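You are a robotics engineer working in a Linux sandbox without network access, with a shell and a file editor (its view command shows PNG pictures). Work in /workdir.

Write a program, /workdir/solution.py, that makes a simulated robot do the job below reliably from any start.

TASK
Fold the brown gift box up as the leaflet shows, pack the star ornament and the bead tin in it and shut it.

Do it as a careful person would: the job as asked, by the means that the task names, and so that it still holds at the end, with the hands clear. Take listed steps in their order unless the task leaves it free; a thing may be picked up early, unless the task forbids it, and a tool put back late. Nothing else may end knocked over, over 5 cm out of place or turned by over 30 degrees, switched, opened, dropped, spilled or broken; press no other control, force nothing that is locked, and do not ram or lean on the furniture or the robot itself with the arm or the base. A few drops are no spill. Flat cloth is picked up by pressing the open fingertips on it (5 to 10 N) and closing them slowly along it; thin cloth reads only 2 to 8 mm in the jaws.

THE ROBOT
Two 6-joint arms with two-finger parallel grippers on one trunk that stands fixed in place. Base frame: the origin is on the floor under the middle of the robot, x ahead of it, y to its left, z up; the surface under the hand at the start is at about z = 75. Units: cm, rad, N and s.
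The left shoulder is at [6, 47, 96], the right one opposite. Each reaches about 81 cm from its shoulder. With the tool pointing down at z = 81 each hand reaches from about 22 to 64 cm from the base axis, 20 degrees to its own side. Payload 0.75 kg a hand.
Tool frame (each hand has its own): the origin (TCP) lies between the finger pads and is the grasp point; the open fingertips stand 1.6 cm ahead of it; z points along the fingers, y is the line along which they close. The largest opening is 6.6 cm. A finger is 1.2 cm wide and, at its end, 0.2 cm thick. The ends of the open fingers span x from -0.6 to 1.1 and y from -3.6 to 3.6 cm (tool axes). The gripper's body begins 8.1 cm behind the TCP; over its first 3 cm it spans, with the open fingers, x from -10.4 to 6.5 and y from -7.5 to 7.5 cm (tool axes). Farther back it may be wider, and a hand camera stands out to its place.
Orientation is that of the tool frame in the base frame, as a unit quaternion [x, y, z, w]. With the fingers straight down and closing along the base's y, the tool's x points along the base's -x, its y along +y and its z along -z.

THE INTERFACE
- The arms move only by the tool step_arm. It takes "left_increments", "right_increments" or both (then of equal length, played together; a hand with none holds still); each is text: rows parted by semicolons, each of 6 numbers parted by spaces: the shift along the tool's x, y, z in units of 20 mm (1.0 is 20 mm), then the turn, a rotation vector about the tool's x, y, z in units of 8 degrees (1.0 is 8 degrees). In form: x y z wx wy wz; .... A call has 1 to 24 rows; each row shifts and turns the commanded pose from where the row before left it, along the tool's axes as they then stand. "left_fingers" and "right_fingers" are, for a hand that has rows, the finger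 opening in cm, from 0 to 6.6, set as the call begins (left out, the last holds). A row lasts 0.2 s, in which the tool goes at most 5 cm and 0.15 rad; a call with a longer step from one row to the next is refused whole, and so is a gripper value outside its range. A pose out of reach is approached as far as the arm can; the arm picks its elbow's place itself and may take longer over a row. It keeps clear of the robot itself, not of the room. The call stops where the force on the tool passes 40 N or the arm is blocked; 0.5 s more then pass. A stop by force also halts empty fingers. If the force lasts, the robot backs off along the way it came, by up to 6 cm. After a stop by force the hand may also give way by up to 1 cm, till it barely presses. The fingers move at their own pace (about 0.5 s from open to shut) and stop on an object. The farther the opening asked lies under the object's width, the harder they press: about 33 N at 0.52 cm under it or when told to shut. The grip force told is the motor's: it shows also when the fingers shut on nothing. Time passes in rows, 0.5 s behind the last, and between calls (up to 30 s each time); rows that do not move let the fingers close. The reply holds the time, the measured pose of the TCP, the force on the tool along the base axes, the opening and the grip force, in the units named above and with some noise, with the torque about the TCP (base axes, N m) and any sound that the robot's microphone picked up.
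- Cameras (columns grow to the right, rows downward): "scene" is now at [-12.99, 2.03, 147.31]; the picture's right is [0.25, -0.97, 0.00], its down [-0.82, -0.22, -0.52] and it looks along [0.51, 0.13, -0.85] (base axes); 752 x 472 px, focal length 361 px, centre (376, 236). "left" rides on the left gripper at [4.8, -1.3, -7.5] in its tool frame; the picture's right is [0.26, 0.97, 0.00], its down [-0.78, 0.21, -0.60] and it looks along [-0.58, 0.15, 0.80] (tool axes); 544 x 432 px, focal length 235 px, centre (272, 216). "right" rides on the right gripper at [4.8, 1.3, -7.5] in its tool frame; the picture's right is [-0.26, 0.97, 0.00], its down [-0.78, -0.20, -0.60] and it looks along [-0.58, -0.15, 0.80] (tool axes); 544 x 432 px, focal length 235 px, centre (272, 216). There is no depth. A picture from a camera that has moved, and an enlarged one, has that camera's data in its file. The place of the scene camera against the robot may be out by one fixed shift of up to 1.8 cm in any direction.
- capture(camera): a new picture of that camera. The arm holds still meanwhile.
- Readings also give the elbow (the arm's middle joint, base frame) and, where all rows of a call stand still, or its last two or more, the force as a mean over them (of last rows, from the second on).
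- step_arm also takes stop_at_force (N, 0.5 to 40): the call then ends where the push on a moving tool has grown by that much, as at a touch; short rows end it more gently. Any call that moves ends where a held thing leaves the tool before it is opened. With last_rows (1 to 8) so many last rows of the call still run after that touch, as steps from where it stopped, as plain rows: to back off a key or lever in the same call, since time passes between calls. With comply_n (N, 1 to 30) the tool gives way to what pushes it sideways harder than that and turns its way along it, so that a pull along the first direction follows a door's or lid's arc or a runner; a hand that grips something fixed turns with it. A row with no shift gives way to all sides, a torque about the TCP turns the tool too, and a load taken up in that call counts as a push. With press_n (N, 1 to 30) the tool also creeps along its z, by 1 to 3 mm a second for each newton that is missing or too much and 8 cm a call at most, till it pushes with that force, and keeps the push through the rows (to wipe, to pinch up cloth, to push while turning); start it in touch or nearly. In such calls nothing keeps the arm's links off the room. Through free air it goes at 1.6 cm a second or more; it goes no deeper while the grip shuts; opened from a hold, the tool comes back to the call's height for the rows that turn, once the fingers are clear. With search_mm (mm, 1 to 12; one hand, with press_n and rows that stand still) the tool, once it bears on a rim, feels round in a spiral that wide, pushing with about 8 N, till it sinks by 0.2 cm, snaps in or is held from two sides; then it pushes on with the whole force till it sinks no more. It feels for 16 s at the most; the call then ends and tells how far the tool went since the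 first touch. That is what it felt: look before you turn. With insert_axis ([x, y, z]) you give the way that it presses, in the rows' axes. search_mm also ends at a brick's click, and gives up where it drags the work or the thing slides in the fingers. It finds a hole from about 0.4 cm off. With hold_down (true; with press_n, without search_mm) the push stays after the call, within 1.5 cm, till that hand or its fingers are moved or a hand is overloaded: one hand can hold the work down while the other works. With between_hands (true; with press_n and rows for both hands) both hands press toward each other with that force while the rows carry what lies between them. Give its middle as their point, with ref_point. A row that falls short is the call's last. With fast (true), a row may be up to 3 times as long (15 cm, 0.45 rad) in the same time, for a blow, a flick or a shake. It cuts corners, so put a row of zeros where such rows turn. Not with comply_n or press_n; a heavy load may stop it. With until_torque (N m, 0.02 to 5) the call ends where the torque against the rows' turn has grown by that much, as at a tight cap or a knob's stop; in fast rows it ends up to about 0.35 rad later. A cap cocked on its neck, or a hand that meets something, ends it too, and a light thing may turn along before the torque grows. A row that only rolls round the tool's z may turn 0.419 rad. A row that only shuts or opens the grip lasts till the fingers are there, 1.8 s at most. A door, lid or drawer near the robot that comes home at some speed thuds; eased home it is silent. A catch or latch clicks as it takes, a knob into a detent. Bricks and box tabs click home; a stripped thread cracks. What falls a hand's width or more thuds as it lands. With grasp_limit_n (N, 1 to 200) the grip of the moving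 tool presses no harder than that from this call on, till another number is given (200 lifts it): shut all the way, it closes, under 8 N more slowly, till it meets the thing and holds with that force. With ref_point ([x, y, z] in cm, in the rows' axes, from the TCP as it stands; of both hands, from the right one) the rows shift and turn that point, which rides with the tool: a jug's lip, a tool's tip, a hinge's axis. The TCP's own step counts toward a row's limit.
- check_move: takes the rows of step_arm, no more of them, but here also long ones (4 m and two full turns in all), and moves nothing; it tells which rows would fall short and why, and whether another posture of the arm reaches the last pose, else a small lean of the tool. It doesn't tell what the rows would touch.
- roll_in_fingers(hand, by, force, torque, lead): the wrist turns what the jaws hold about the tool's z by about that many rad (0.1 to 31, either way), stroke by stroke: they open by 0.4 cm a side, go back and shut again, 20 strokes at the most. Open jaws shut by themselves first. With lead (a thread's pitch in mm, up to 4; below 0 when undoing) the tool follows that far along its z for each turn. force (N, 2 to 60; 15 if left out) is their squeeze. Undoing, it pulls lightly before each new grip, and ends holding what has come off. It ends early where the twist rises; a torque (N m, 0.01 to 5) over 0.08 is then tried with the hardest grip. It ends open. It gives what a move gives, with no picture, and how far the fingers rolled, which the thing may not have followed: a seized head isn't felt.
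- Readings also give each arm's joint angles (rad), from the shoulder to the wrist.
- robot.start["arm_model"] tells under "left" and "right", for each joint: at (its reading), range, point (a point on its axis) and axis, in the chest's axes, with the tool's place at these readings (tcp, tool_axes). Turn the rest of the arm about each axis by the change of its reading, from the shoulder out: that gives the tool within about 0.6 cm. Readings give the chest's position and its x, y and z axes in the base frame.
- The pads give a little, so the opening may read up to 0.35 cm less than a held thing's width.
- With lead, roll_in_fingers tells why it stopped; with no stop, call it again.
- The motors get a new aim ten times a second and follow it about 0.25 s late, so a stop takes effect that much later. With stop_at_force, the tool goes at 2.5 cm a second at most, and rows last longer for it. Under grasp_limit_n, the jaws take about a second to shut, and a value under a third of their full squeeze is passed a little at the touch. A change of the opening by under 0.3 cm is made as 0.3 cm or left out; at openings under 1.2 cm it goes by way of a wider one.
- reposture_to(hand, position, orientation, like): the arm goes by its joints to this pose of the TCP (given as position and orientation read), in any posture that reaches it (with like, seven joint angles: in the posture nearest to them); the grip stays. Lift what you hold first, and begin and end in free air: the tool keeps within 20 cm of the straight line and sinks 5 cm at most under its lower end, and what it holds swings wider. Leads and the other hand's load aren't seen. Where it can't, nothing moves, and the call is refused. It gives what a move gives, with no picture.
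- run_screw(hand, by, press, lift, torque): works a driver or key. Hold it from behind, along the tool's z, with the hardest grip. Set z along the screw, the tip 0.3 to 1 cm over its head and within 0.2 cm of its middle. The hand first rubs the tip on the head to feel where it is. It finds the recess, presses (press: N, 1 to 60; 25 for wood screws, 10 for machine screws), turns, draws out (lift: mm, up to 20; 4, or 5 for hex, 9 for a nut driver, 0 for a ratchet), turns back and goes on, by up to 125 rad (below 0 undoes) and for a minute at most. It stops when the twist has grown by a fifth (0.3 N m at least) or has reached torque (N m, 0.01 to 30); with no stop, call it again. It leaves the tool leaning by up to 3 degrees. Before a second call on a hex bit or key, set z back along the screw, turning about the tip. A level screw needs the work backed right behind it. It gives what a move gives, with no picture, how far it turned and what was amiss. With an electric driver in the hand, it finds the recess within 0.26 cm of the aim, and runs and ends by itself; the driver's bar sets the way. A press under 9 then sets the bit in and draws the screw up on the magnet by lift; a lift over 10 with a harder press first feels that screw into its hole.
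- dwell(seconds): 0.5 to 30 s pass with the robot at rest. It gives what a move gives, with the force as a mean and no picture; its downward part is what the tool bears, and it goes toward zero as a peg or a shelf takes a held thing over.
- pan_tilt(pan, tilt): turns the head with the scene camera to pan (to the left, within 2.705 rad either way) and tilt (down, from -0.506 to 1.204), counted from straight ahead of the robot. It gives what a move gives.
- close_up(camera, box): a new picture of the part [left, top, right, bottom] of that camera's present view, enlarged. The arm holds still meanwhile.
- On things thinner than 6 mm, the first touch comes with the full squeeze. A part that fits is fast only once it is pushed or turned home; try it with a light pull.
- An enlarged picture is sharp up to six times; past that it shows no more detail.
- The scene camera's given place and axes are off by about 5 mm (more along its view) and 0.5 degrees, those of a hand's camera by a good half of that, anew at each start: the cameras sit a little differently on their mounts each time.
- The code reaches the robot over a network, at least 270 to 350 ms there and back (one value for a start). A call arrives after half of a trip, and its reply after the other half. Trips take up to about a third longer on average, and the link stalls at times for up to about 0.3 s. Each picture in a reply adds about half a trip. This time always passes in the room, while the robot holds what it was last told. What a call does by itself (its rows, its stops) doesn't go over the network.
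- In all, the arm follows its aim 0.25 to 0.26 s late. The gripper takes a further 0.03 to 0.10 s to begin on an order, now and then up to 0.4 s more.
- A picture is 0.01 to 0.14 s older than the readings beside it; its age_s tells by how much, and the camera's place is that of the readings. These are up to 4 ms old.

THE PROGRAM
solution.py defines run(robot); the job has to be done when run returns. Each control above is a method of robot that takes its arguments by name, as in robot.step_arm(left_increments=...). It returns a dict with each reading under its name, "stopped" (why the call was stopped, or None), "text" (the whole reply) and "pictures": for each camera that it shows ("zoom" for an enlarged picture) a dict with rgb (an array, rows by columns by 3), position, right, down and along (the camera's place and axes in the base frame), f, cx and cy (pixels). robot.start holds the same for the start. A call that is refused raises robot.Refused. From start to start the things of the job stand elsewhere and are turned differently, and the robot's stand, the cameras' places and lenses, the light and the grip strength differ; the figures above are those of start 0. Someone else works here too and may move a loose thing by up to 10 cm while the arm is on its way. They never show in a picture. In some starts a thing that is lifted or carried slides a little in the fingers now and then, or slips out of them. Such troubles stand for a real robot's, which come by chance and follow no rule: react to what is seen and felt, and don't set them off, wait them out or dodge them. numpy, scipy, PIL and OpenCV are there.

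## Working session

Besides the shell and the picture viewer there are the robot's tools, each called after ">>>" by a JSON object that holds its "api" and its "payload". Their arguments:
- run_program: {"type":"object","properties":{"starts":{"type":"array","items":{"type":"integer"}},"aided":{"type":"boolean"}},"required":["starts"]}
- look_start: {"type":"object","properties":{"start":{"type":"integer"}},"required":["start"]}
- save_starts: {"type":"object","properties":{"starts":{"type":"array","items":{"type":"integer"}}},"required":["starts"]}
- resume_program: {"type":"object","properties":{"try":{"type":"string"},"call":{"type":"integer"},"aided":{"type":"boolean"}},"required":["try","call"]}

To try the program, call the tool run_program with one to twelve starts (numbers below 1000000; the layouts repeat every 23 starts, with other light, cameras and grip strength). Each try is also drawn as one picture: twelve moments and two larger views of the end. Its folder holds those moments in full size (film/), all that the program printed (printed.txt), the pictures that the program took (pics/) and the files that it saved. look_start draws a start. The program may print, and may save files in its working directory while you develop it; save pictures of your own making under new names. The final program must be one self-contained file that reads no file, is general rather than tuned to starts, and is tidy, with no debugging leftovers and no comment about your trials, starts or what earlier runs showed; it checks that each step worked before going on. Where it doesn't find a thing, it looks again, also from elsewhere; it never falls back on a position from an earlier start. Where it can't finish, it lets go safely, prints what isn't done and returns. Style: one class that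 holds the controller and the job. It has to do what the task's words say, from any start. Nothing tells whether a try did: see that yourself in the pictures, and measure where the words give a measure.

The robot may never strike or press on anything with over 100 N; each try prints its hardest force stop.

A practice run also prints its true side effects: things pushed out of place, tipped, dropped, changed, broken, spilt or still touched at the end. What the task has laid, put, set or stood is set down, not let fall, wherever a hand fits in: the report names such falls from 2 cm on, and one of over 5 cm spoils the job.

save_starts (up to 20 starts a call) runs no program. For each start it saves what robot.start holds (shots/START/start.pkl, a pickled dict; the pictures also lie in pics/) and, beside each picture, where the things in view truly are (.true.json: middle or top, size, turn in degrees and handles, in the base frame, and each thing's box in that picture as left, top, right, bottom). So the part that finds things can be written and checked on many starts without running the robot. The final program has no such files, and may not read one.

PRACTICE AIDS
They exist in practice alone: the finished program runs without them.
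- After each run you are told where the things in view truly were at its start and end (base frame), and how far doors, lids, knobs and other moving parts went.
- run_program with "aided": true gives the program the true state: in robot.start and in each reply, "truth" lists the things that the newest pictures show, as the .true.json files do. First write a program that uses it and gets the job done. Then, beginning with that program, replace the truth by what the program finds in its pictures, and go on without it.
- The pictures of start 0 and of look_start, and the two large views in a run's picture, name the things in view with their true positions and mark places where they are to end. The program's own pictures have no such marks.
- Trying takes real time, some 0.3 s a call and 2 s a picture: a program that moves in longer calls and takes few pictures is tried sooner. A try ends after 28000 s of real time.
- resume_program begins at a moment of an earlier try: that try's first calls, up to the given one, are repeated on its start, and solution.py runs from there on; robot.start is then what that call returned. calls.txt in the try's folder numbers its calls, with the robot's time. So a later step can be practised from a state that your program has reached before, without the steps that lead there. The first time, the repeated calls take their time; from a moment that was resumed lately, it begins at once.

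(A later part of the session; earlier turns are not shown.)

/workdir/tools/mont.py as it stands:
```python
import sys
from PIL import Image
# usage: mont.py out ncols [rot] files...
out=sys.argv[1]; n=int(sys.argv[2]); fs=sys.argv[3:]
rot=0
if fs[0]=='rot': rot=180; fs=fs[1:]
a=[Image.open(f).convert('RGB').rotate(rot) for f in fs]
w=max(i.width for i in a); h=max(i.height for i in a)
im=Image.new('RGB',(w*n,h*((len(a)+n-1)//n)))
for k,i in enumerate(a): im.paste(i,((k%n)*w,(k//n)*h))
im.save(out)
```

View /workdir/m.png

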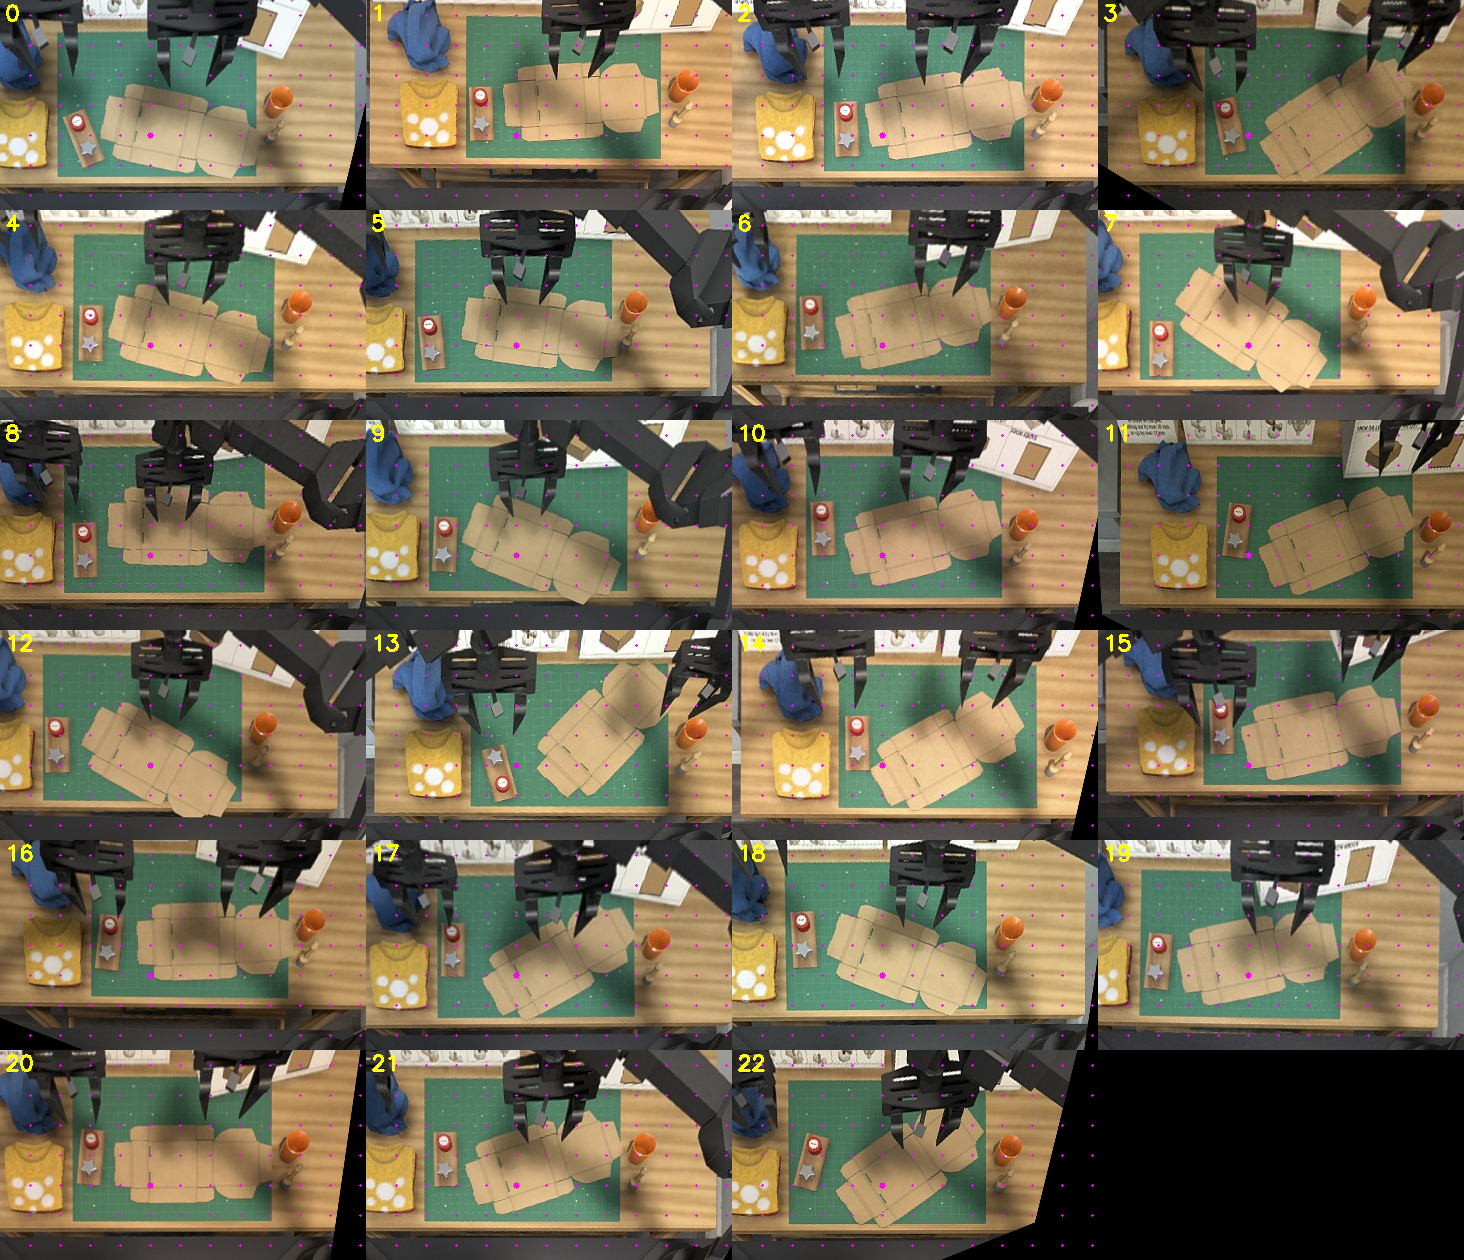

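```bash
cd /workdir; python - <<'E'
import pickle,glob
for r in ('035','046','047','048','050','053','056'):
    print(r,' '.join(f[-7:-4].strip('r/')+':'+pickle.load(open(f,'rb'))['tag'].replace(' ','')[:8] for f in sorted(glob.glob(f'runs/{r}_start0/r*.pkl'))))
E
python tools/mont.py m.png 3 $(ls runs/046_start0/r*.png | awk 'NR%3==1' | head -9)
```

```text
035 01:rolled 02:rest 03:rolled 04:rest 05:gathered 06:top 07:rest 08:rolled 09:rest 10:rolled 11:rest 12:gathered 13:top 14:rest 15:held 16:top 17:rest 18:held 19:top 20:rest 21:held 22:top 23:rest 24:held 25:top 26:rest
046 15:rest 16:rest 17:rolled 18:rest 19:rolled 20:rest 21:rest 22:rest 23:held 24:carried 25:curled 26:top 27:rest 28:up 29:rest 30:over 31:on 32:side845. 33:side884. 34:side914. 35:pressed 36:[50.3.52 37:[66.5.58 38:[80.6.64 39:[85.8.78 40:[86.10.9 41:[86.11.1 42:[87.13.1 43:[88.17.1 44:[8955118 45:[909090] 46:shut 47:rest
047 30:over 31:on 32:close1 33:close2 34:close3 35:close4 36:close5 37:[50.3.52 38:[66.5.58 39:[80.6.64 40:[85.8.78 41:[86.10.9 42:[86.11.1 43:[87.13.1 44:[88.17.1 45:[8955118 46:[909090] 47:shut 48:rest
048 37:[50.3.52 38:[68.5.58 39:[82.6.64 40:[87.8.78 41:[88.10.9 42:[88.11.1 43:[88.13.1 44:[89.17.1 45:[9035130 46:[9055125 47:shut 48:free 49:over 50:F8 51:F14 52:F20 53:F25 54:eased 55:shut 56:up 57:open
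050 
053 52:top 53:rest 54:top 55:rest 56:held 57:down 58:down 59:down 60:up 61:up 62:top 63:lid 64:rest 65:top 66:rest 67:top 68:rest
056 72:holder 73:push 74:push 75:push 76:push 77:push 78:free 79:tuck 80:tuck 81:tuck 82:let 83:down 84:off 85:pressed 86:off 87:done 88:later 89:end
```

View /workdir/m.png

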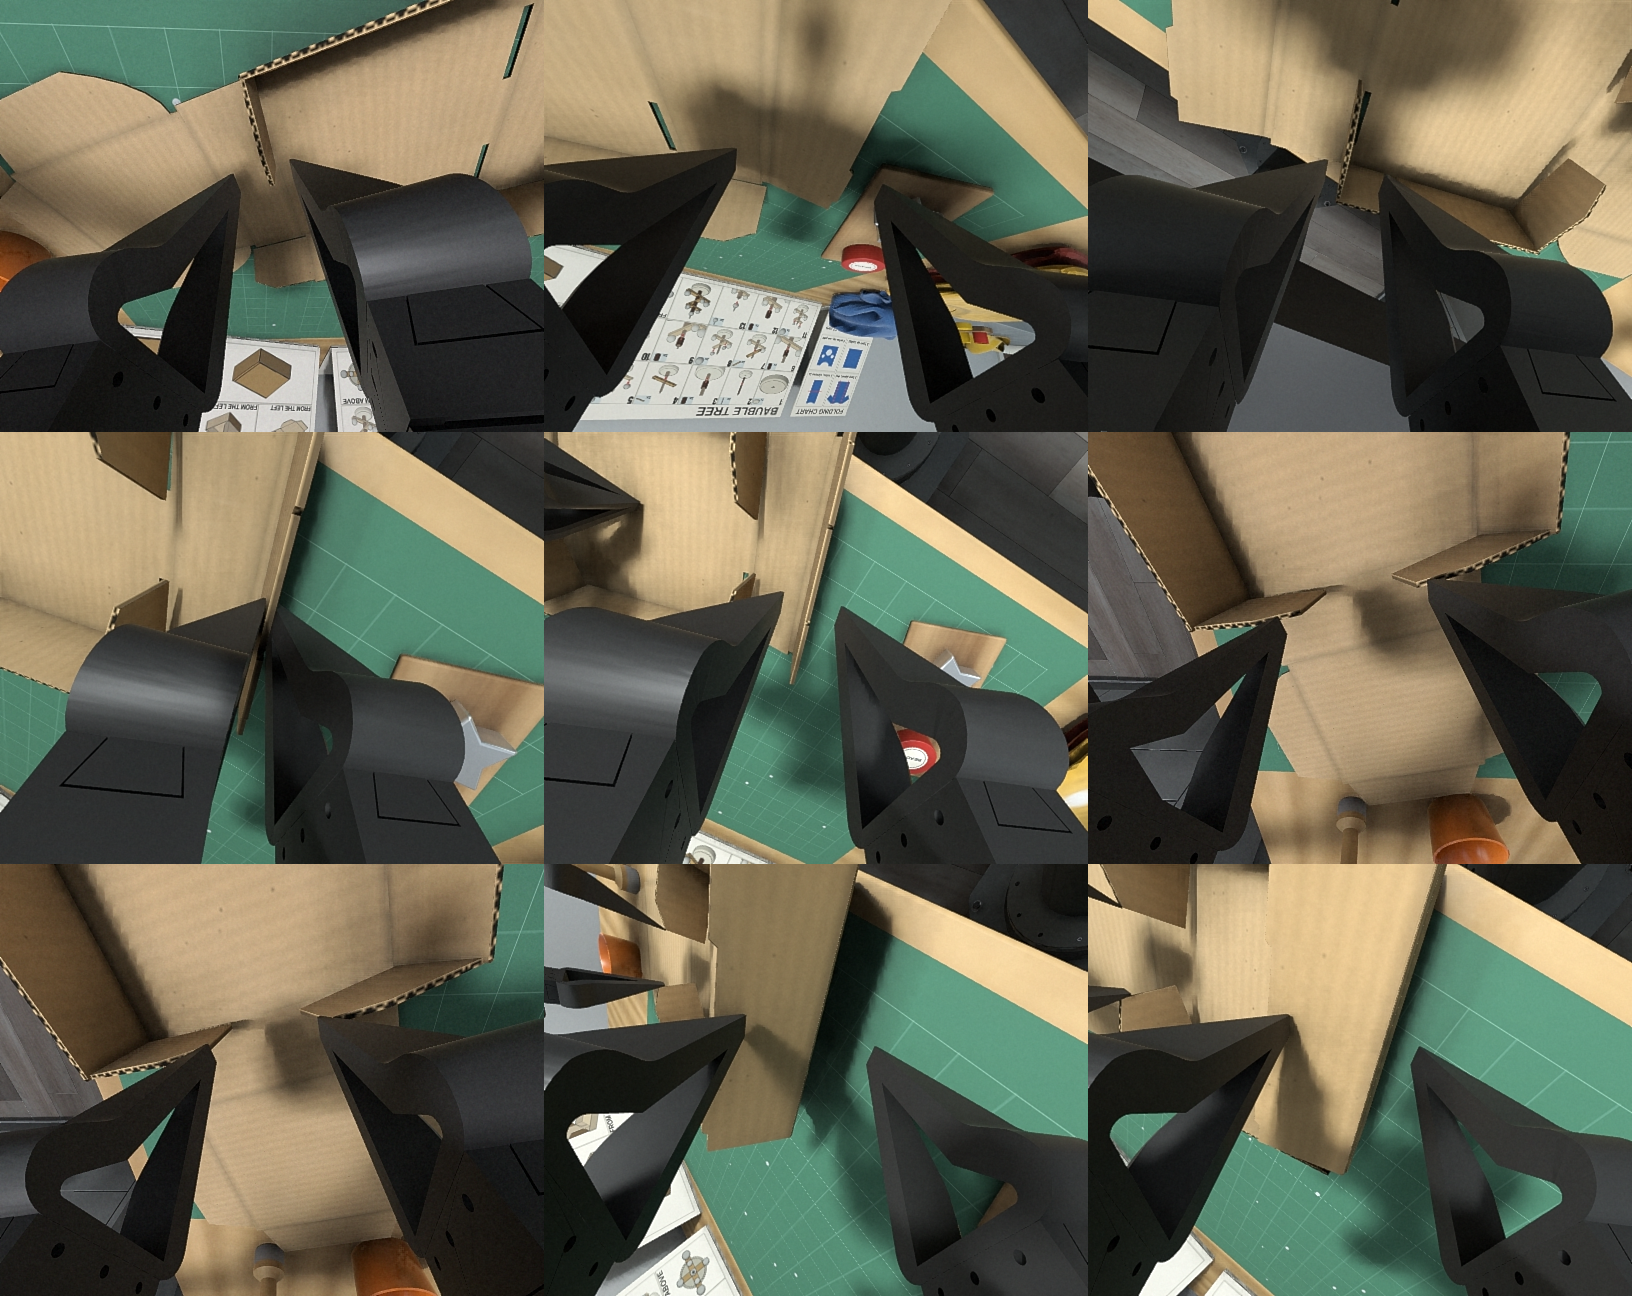

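```bash
cd /workdir && ls && wc -l *.py tools/*.py
```

```text
__pycache__
arm.py
box.py
dev.py
job.py
job2.py
job3.py
job4.py
job5.py
job6.py
job7.py
kin.py
lib.py
lib2.py
m.png
m2.png
pics
prim.py
runs
shots
solution.py
start0
tools
vk.py
   20 arm.py
  137 box.py
   19 dev.py
   41 job.py
  131 job2.py
   41 job3.py
  108 job4.py
   42 job5.py
   68 job6.py
  127 job7.py
   31 kin.py
  111 lib.py
  156 lib2.py
   76 prim.py
    5 solution.py
   16 vk.py
   19 tools/geo.py
   16 tools/lay.py
   15 tools/mk.py
   32 tools/mock.py
   11 tools/mont.py
    9 tools/ov.py
   15 tools/rect.py
   40 tools/tips.py
   15 tools/top.py
 1301 total
```

```bash
cd /workdir && cat arm.py vk.py lib2.py
```

```text
import numpy as np
from scipy.spatial.transform import Rotation as Rot
UPPER,FORE,HAND,CRANK=30.585,30.0,19.98,0.1958
LIMITS=np.array([[-3.05,3.05],[-1.81,1.22],[.035,3.1],[-3.05,3.05],[-1.83,2.199],[-3.05,3.05]])
SH={'left':np.array([6,47,96.]),'right':np.array([6,-47,96.])}
def Rz(a): c,s=np.cos(a),np.sin(a); return np.array([[c,-s,0],[s,c,0],[0,0,1.]])
def Ry(a): c,s=np.cos(a),np.sin(a); return np.array([[c,0,s],[0,1,0],[-s,0,c]])
def fk(h,q,full=False):
    A=Rz(q[0]); e=SH[h]+UPPER*(A@Ry(q[1]+CRANK))[:,2]; B=A@Ry(q[1]+q[2]); w=e+FORE*B[:,2]
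    C=B@Rz(q[3]); R=C@Ry(q[4])@Rz(q[5]); p=w+HAND*R[:,2]
    if not full: return p,R
    return p,R,np.array([SH[h],SH[h],e,w,w,w]),np.array([A[:,2],A[:,1],A[:,1],B[:,2],C[:,1],R[:,2]])
def ik(h,p,R):
    w=p-HAND*R[:,2]-SH[h]; D=np.linalg.norm(w); slack=UPPER+FORE-D; D=min(D,UPPER+FORE-1e-6)
    g=np.arctan2(np.hypot(w[0],w[1]),w[2])
    a=g-np.arccos((UPPER**2+D*D-FORE**2)/(2*UPPER*D)); b=g+np.arccos((FORE**2+D*D-UPPER**2)/(2*FORE*D))
    q0=np.arctan2(w[1],w[0]); M=(Rz(q0)@Ry(b)).T@R
    return np.array([q0,a-CRANK,b-a+CRANK,np.arctan2(M[1,2],M[0,2]),np.arccos(np.clip(M[2,2],-1,1)),np.arctan2(M[2,1],-M[2,0])]),slack
def jac(h,q):
    p,R,P,A=fk(h,q,True); return np.vstack([np.cross(A,p-P).T,A.T])
"""vectorised kinematics for planning"""
import numpy as np
from arm import UPPER,FORE,HAND,CRANK,LIMITS,SH
def ikv(h,p,R):
    w=p-HAND*R[...,2]-SH[h]; D=np.linalg.norm(w,axis=-1); slack=UPPER+FORE-D; D=np.clip(D,1,UPPER+FORE-1e-6)
    g=np.arctan2(np.hypot(w[...,0],w[...,1]),w[...,2])
    a=g-np.arccos((UPPER**2+D*D-FORE**2)/(2*UPPER*D)); b=g+np.arccos((FORE**2+D*D-UPPER**2)/(2*FORE*D))
    q0=np.arctan2(w[...,1],w[...,0]); c,s,cb,sb=np.cos(q0),np.sin(q0),np.cos(b),np.sin(b)
    A=np.stack([np.stack([c*cb,s*cb,-sb],-1),np.stack([-s,c,0*c],-1),np.stack([c*sb,s*sb,cb],-1)],-2); M=A@R
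    return np.stack([q0,a-CRANK,b-a+CRANK,np.arctan2(M[...,1,2],M[...,0,2]),np.arccos(np.clip(M[...,2,2],-1,1)),np.arctan2(M[...,2,1],-M[...,2,0])],-1),slack
def marginv(h,p,R):
    """p (...,n,3), R (...,n,3,3) -> min margin over n"""
    q,slack=ikv(h,p,R); back=p-12*R[...,2]
    m=np.minimum.reduce([(slack-.5)/8,q[...,4]-.3,(q-LIMITS[:,0]).min(-1)-.04,(LIMITS[:,1]-q).min(-1)-.04,np.maximum(back[...,0]-26,back[...,2]-87.5)/8]).min(-1)
    if p.shape[-2]>1: m=np.where(np.abs(np.diff(q,axis=-2)).max((-1,-2))>2.5,-1,m)
    return m
import numpy as np, cv2, pickle
from scipy.spatial.transform import Rotation as Rot
from scipy.optimize import least_squares
import arm, box as BX
from tools.tips import corners
from lib import unit, rot, frame, rv
np.set_printoptions(precision=2,suppress=True,linewidth=200)
HANDS=('left','right')
KP=np.array([95,230,180,55,80,20.])*100
UP=np.array([0,0,1.])
def exp(w): return Rot.from_rotvec(w).as_matrix()
class Short(Exception): pass
class Dev:
    def __init__(s,robot):
        s.r=robot; s.last=robot.start
        s.cmd={h:s.read(h) for h in HANDS}; s.q={h:s.joints(h) for h in HANDS}
        s.dir={h:np.zeros(6) for h in HANDS}; s.bias={h:np.zeros(6) for h in HANDS}
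        s.load={h:np.zeros(3) for h in HANDS}
        s.x=np.zeros(44); s.P=np.diag(np.r_[np.tile(np.r_[.012,.01,.01,.04,.03,.03,.35,.35,.3,.008,.008,.008],2),np.full(20,1e-4)]**2); s.mount={}; s.ang={}; s.truth={}; s.log=[]
    def read(s,h): return np.array(s.last[h+'_position'],float), Rot.from_quat(s.last[h+'_orientation']).as_matrix()
    def joints(s,h): return arm.ik(h,*s.read(h))[0]
    def force(s,h): return np.array(s.last[h+'_ft_force'])
    def opening(s,h): return s.last[h+'_opening']
    def cal(s,h): i=12*HANDS.index(h); return s.x[i:i+6],s.x[i+6:i+9],s.x[i+9:i+12]
    def fk(s,h,q): dq,t,_=s.cal(h); p,R=arm.fk(h,q+dq); return p+t,R
    def ik(s,h,p,R): dq,t,_=s.cal(h); q,slack=arm.ik(h,p-t,R); return q-dq,slack-0*UP[0]
    def true(s,h): return s.fk(h,s.joints(h))
    def goal(s,h): return s.fk(h,s.q[h])
    def band(s,h,q):
        p,R=arm.fk(h,q); return np.array([4,.25*np.hypot(*(p-arm.SH[h])[:2]),7.5,3,2,6])*1e-3
    def plan(s,h,way,step,turn):
        """way: list of (p,R[,F]) true poses -> list of (q,F)"""
        out=[]; p0,R0=s.goal(h); F0=s.load[h]; q0=s.q[h]
        for w in way:
            p,R=np.asarray(w[0],float),w[1]; F=np.asarray(w[2],float) if len(w)>2 else np.zeros(3)
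            a=rv(R0.T@R); n=max(1,int(np.ceil(max(np.linalg.norm(p-p0)/step,np.degrees(np.linalg.norm(a))/turn,np.linalg.norm(F-F0)/6)-.05)))
            for k in range(1,n+1):
                f=k/n; q,slack=s.ik(h,p0+(p-p0)*f,R0@exp(a*f))
                if slack<.3 or q[2]<.2 or q[4]<.25 or (q<arm.LIMITS[:,0]+.03).any() or (q>arm.LIMITS[:,1]-.03).any() or np.abs(q-q0).max()>1: raise Short(f'{h} {q} slack {slack} p {p}')
                out.append((q,F0+(F-F0)*f)); q0=q
            p0,R0,F0=p,R,F
        return out
    def commands(s,h,plan):
        out=[]
        for q,F in plan:
            d=q-s.q[h]; tau=arm.jac(h,q)[:3].T@F/KP; b=s.band(h,q)
            s.dir[h]=np.clip(s.dir[h]+d/.002,-1,1); s.q[h]=q; s.load[h]=F
            w=np.clip(np.abs(tau)/b,0,1)
            pose=arm.fk(h,q-s.bias[h]+tau+b*(s.dir[h]*(1-w*(np.abs(d)<.002))))
            out.append(pose)
        return out
    def send(s,paths,fingers,**kw):
        n=max(len(v) for v in paths.values()); fine={h:[] for h in paths}; prev=dict(s.cmd)
        for i in range(n):
            nxt={h:v[min(i,len(v)-1)] for h,v in paths.items()}; w={h:rv(prev[h][1].T@nxt[h][1]) for h in paths}
            m=max(int(max(np.linalg.norm(nxt[h][0]-prev[h][0])/4.9,np.linalg.norm(w[h])/.147))+1 for h in paths)
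            for h in paths: fine[h]+=[(prev[h][0]+(nxt[h][0]-prev[h][0])*k/m,prev[h][1]@exp(w[h]*k/m)) for k in range(1,m+1)]
            prev=nxt
        paths=fine; n=max(len(v) for v in paths.values())
        for i in range(0,n,24):
            a=dict(kw)
            for h,v in paths.items():
                rows=[]
                for q,Q in (v+[v[-1]]*n)[i:min(n,i+24)]:
                    p,R=s.cmd[h]; rows.append(' '.join('%.5f'%x for x in np.r_[R.T@(q-p)/2,np.degrees(rv(R.T@Q))/8])); s.cmd[h]=q,Q
                a[h+'_increments']=';'.join(rows)
                if fingers.get(h) is not None: a[h+'_fingers']=float(np.clip(fingers[h],0,6.6))
            s.last=s.r.step_arm(**a)
            for h,v in paths.items(): s.log.append((h,[arm.ik(h,*w)[0] for w in (v+[v[-1]]*n)[i:min(n,i+24)]],s.joints(h),s.load[h].copy(),s.q[h].copy(),s.bias[h].copy()))
            pickle.dump(s.log,open('moves.pkl','wb'))
            extra=[l for l in s.last['text'].split('\n') if not l.startswith(('time_s','left_','right_','chest','head pan','left joints','right joints','stops so far'))]
            if extra: print('TEXT',extra)
            if s.last['stopped'] or 'out of reach' in s.last['text']:
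                for h in paths: s.cmd[h]=s.read(h); s.q[h]=s.joints(h); s.dir[h]*=0; s.load[h]=np.zeros(3)
                return False
        return True
    def move(s,ways,fingers={},step=3.,turn=6.5,free=False,wait=0,**kw):
        q0={h:s.q[h] for h in ways}
        plans={h:s.plan(h,w,step,turn) for h,w in ways.items()}
        ok=s.send({h:s.commands(h,p+[p[-1]]*wait) for h,p in plans.items()},fingers,**kw)
        if ok and free:
            for h in ways: s.bias[h]=np.clip(s.bias[h]+.4*np.clip(s.joints(h)-s.q[h],-.02,.02)*(np.abs(s.q[h]-q0[h])>.01),-.04,.04)
        return ok
    def go(s,h,*way,f=None,**kw): return s.move({h:way},{h:f},**kw)
    def grip(s,h,f,rows=3,**kw): return s.send({h:[s.cmd[h]]*rows},{h:f},**kw)
    def miss(s,h,tip=(0,0,1.6)):
        p,R=s.read(h); q,Q=arm.fk(h,s.q[h]); return p+R@tip-q-Q@tip
    def settle(s,h,*way,tol=.15,**kw):
        s.go(h,*way,free=True,**kw)
        for k in range(3):
            if np.linalg.norm(s.miss(h))<tol: break
            e=s.joints(h)-s.q[h]; s.dir[h]=np.where(np.abs(e)>.002,-np.sign(e),s.dir[h]); keep=s.bias[h]; s.bias[h]=keep+.8*e; s.go(h,way[-1]); s.bias[h]=keep+.3*e
    # ---- vision
    def pic(s,cam,name=None,box=None):
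        r=s.r.capture(camera=cam) if box is None else s.r.close_up(camera=cam,box=[int(b) for b in box])
        p=r['pictures'][cam if box is None else 'zoom']; s.last=dict(s.last,**{k:v for k,v in r.items() if k!='pictures'})
        if 'truth' in r: s.truth={t['name'].replace('brown gift box','').strip() or 'box':t for t in r['truth']}
        if name: cv2.imwrite(name+'.png',p['rgb'][...,::-1])
        return p
    def calib(s,h,c):
        g=1 if h=='right' else -1
        right=np.array([-.2565*g,.9665,0]); along=unit([-.5765,-.153*g,.8027]); right=unit(right-along*(right@along))
        cam=dict(position=np.array([4.82,1.29*g,-7.45]),right=right,along=along,down=np.cross(along,right),f=c['f'],cx=c['cx'],cy=c['cy'])
        u=corners(c,h)
        if h=='left': u[:,0]=543-u[:,0]
        P=np.array([(.9,-3.33*g,1.6),(-.15,-3.33*g,1.6),(.92,3.33*g,1.6),(-.15,3.33*g,1.6)])
        r=least_squares(lambda t:(BX.proj(dict(cam,position=t),P)-u).ravel(),cam['position'],loss='soft_l1')
        cam['position']=r.x; s.mount[h]=cam
    def handpic(s,h,name=None):
        c=s.pic(h,name); c=dict(c,hand=h,q=s.joints(h))
        dark=(cv2.GaussianBlur(c['rgb'],(0,0),1).max(2)<55).astype(np.uint8)
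        c['mask']=cv2.dilate(cv2.morphologyEx(dark,cv2.MORPH_OPEN,np.ones((13,13))),np.ones((9,9))).astype('f')
        return BX.prep(c)
    def place(s,c):
        h=c['hand']; p,R=s.fk(h,c['q']); m=s.mount[h]; Q=R@exp(s.cal(h)[2])
        return dict(c,position=p+R@m['position'],right=Q@m['right'],down=Q@m['down'],along=Q@m['along'],tool=R)
    N={'right side':'sideR','left side':'sideL','right front ear':'fearR','left front ear':'fearL','right back ear':'bearR','left back ear':'bearL','front wall':'front','wall top':'top','inner wall':'inner','back wall':'back','lid':'lid','lid flap':'flap','right lid wing':'wingR','left lid wing':'wingL'}
    def absorb(s):
        a={s.N[k]:t['now'] for k,t in s.truth.items() if k in s.N}; s.ang.update(a); return a
    def setbox(s):
        t=s.truth['box']; s.B=BX.pose2(*t['centre'][:2],t['yaw']-180)
    def angles(s,tag='',cam='scene',name=None):
        s.pic(cam,name); a=s.absorb(); b=s.truth.get('box',{})
        print(tag,'box',b.get('centre'),b.get('yaw'),b.get('tilt'),{k:v for k,v in a.items() if abs(v)>1})
    def locate(s,h,name=None,reaches=(25,14,8,5,3)):
        """aided: box and angles from truth, arm calibration from picture"""
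        c=s.handpic(h); s.absorb()
        if 'box' in s.truth: s.setbox()
        F=BX.frames(s.B,s.ang); i0=12*HANDS.index(h); idx=np.arange(i0,i0+12)
        x0=s.x[idx].copy(); P0=s.P[np.ix_(idx,idx)]+np.diag(np.r_[np.full(6,.001),np.full(3,.06),np.full(3,.001)]**2); I0=np.linalg.inv(P0)
        for reach in reaches:
            M=BX.match(F,s.place(c),reach)
            W=np.vstack([L@F[n][0].T+F[n][1] for n,L,*_ in M]); N=np.vstack([m[2] for m in M]); U=np.vstack([m[3] for m in M])
            for it in range(2):
                k=s.place(c); r=((BX.proj(k,W)-U)*N).sum(1); d=W-k['position']; z=d@k['along']
                g=(N[:,:1]*k['right']+N[:,1:]*k['down']); G=k['f']/z[:,None]*(g-k['along']*((g*d).sum(1)/z)[:,None])
                dq,t,_=s.cal(h); _,_,Pj,Aj=arm.fk(h,c['q']+dq,True)
                J=-np.c_[np.stack([(G*np.cross(a,W-p-t)).sum(1) for p,a in zip(Pj,Aj)],1),G,np.stack([(G*np.cross(a,d)).sum(1) for a in k['tool'].T],1)]
                w=1/(1+(r/max(.6,reach/4))**2)/9
                H=J.T@(J*w[:,None])+I0; s.x[idx]-=np.linalg.solve(H,J.T@(w*r)+I0@(s.x[idx]-x0))
        s.P[np.ix_(idx,idx)]=np.linalg.inv(H)
        if name: cv2.imwrite(name+'.png',BX.draw(F,s.place(c))[...,::-1])
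        return len(r),int((np.abs(r)<1).sum())
    def rec(s,tag,h):
        c=s.handpic(h); a=s.absorb(); b=s.truth.get('box',{})
        if b: s.setbox()
        print(tag,'box',b.get('centre'),b.get('yaw'),b.get('tilt'),' '.join('%s=%.0f'%(k,a[k]) for k in BX.PANELS if abs(a.get(k,0))>1),'op',s.opening(h),s.last[h+'_grasp_force'],'miss',s.B[0].T@s.miss(h))
        s.n=getattr(s,'n',0)+1; k=s.place(c)
        cv2.imwrite('r%02d.png'%s.n,c['rgb'][...,::-1])
        pickle.dump(dict(cam={a:k[a] for a in ('position','right','down','along','f','cx','cy','hand','q')},op=s.opening(h),ang=dict(s.ang),B=s.B,truth=s.truth,tag=tag,x=s.x.copy(),mount=s.mount[h]),open('r%02d.pkl'%s.n,'wb'))
    def W(s,p): return s.B[0]@np.asarray(p,float)+s.B[1]
    def V(s,v): return s.B[0]@np.asarray(v,float)
    def at(s,pB,RB,tip,F=(0,0,0)):
        R=s.B[0]@RB; return s.W(pB)-R@np.asarray(tip,float),R,s.V(F)
    def tipB(s,h,tip):
        p,R=s.true(h); return s.B[0].T@(p+R@np.asarray(tip)-s.B[1])
```

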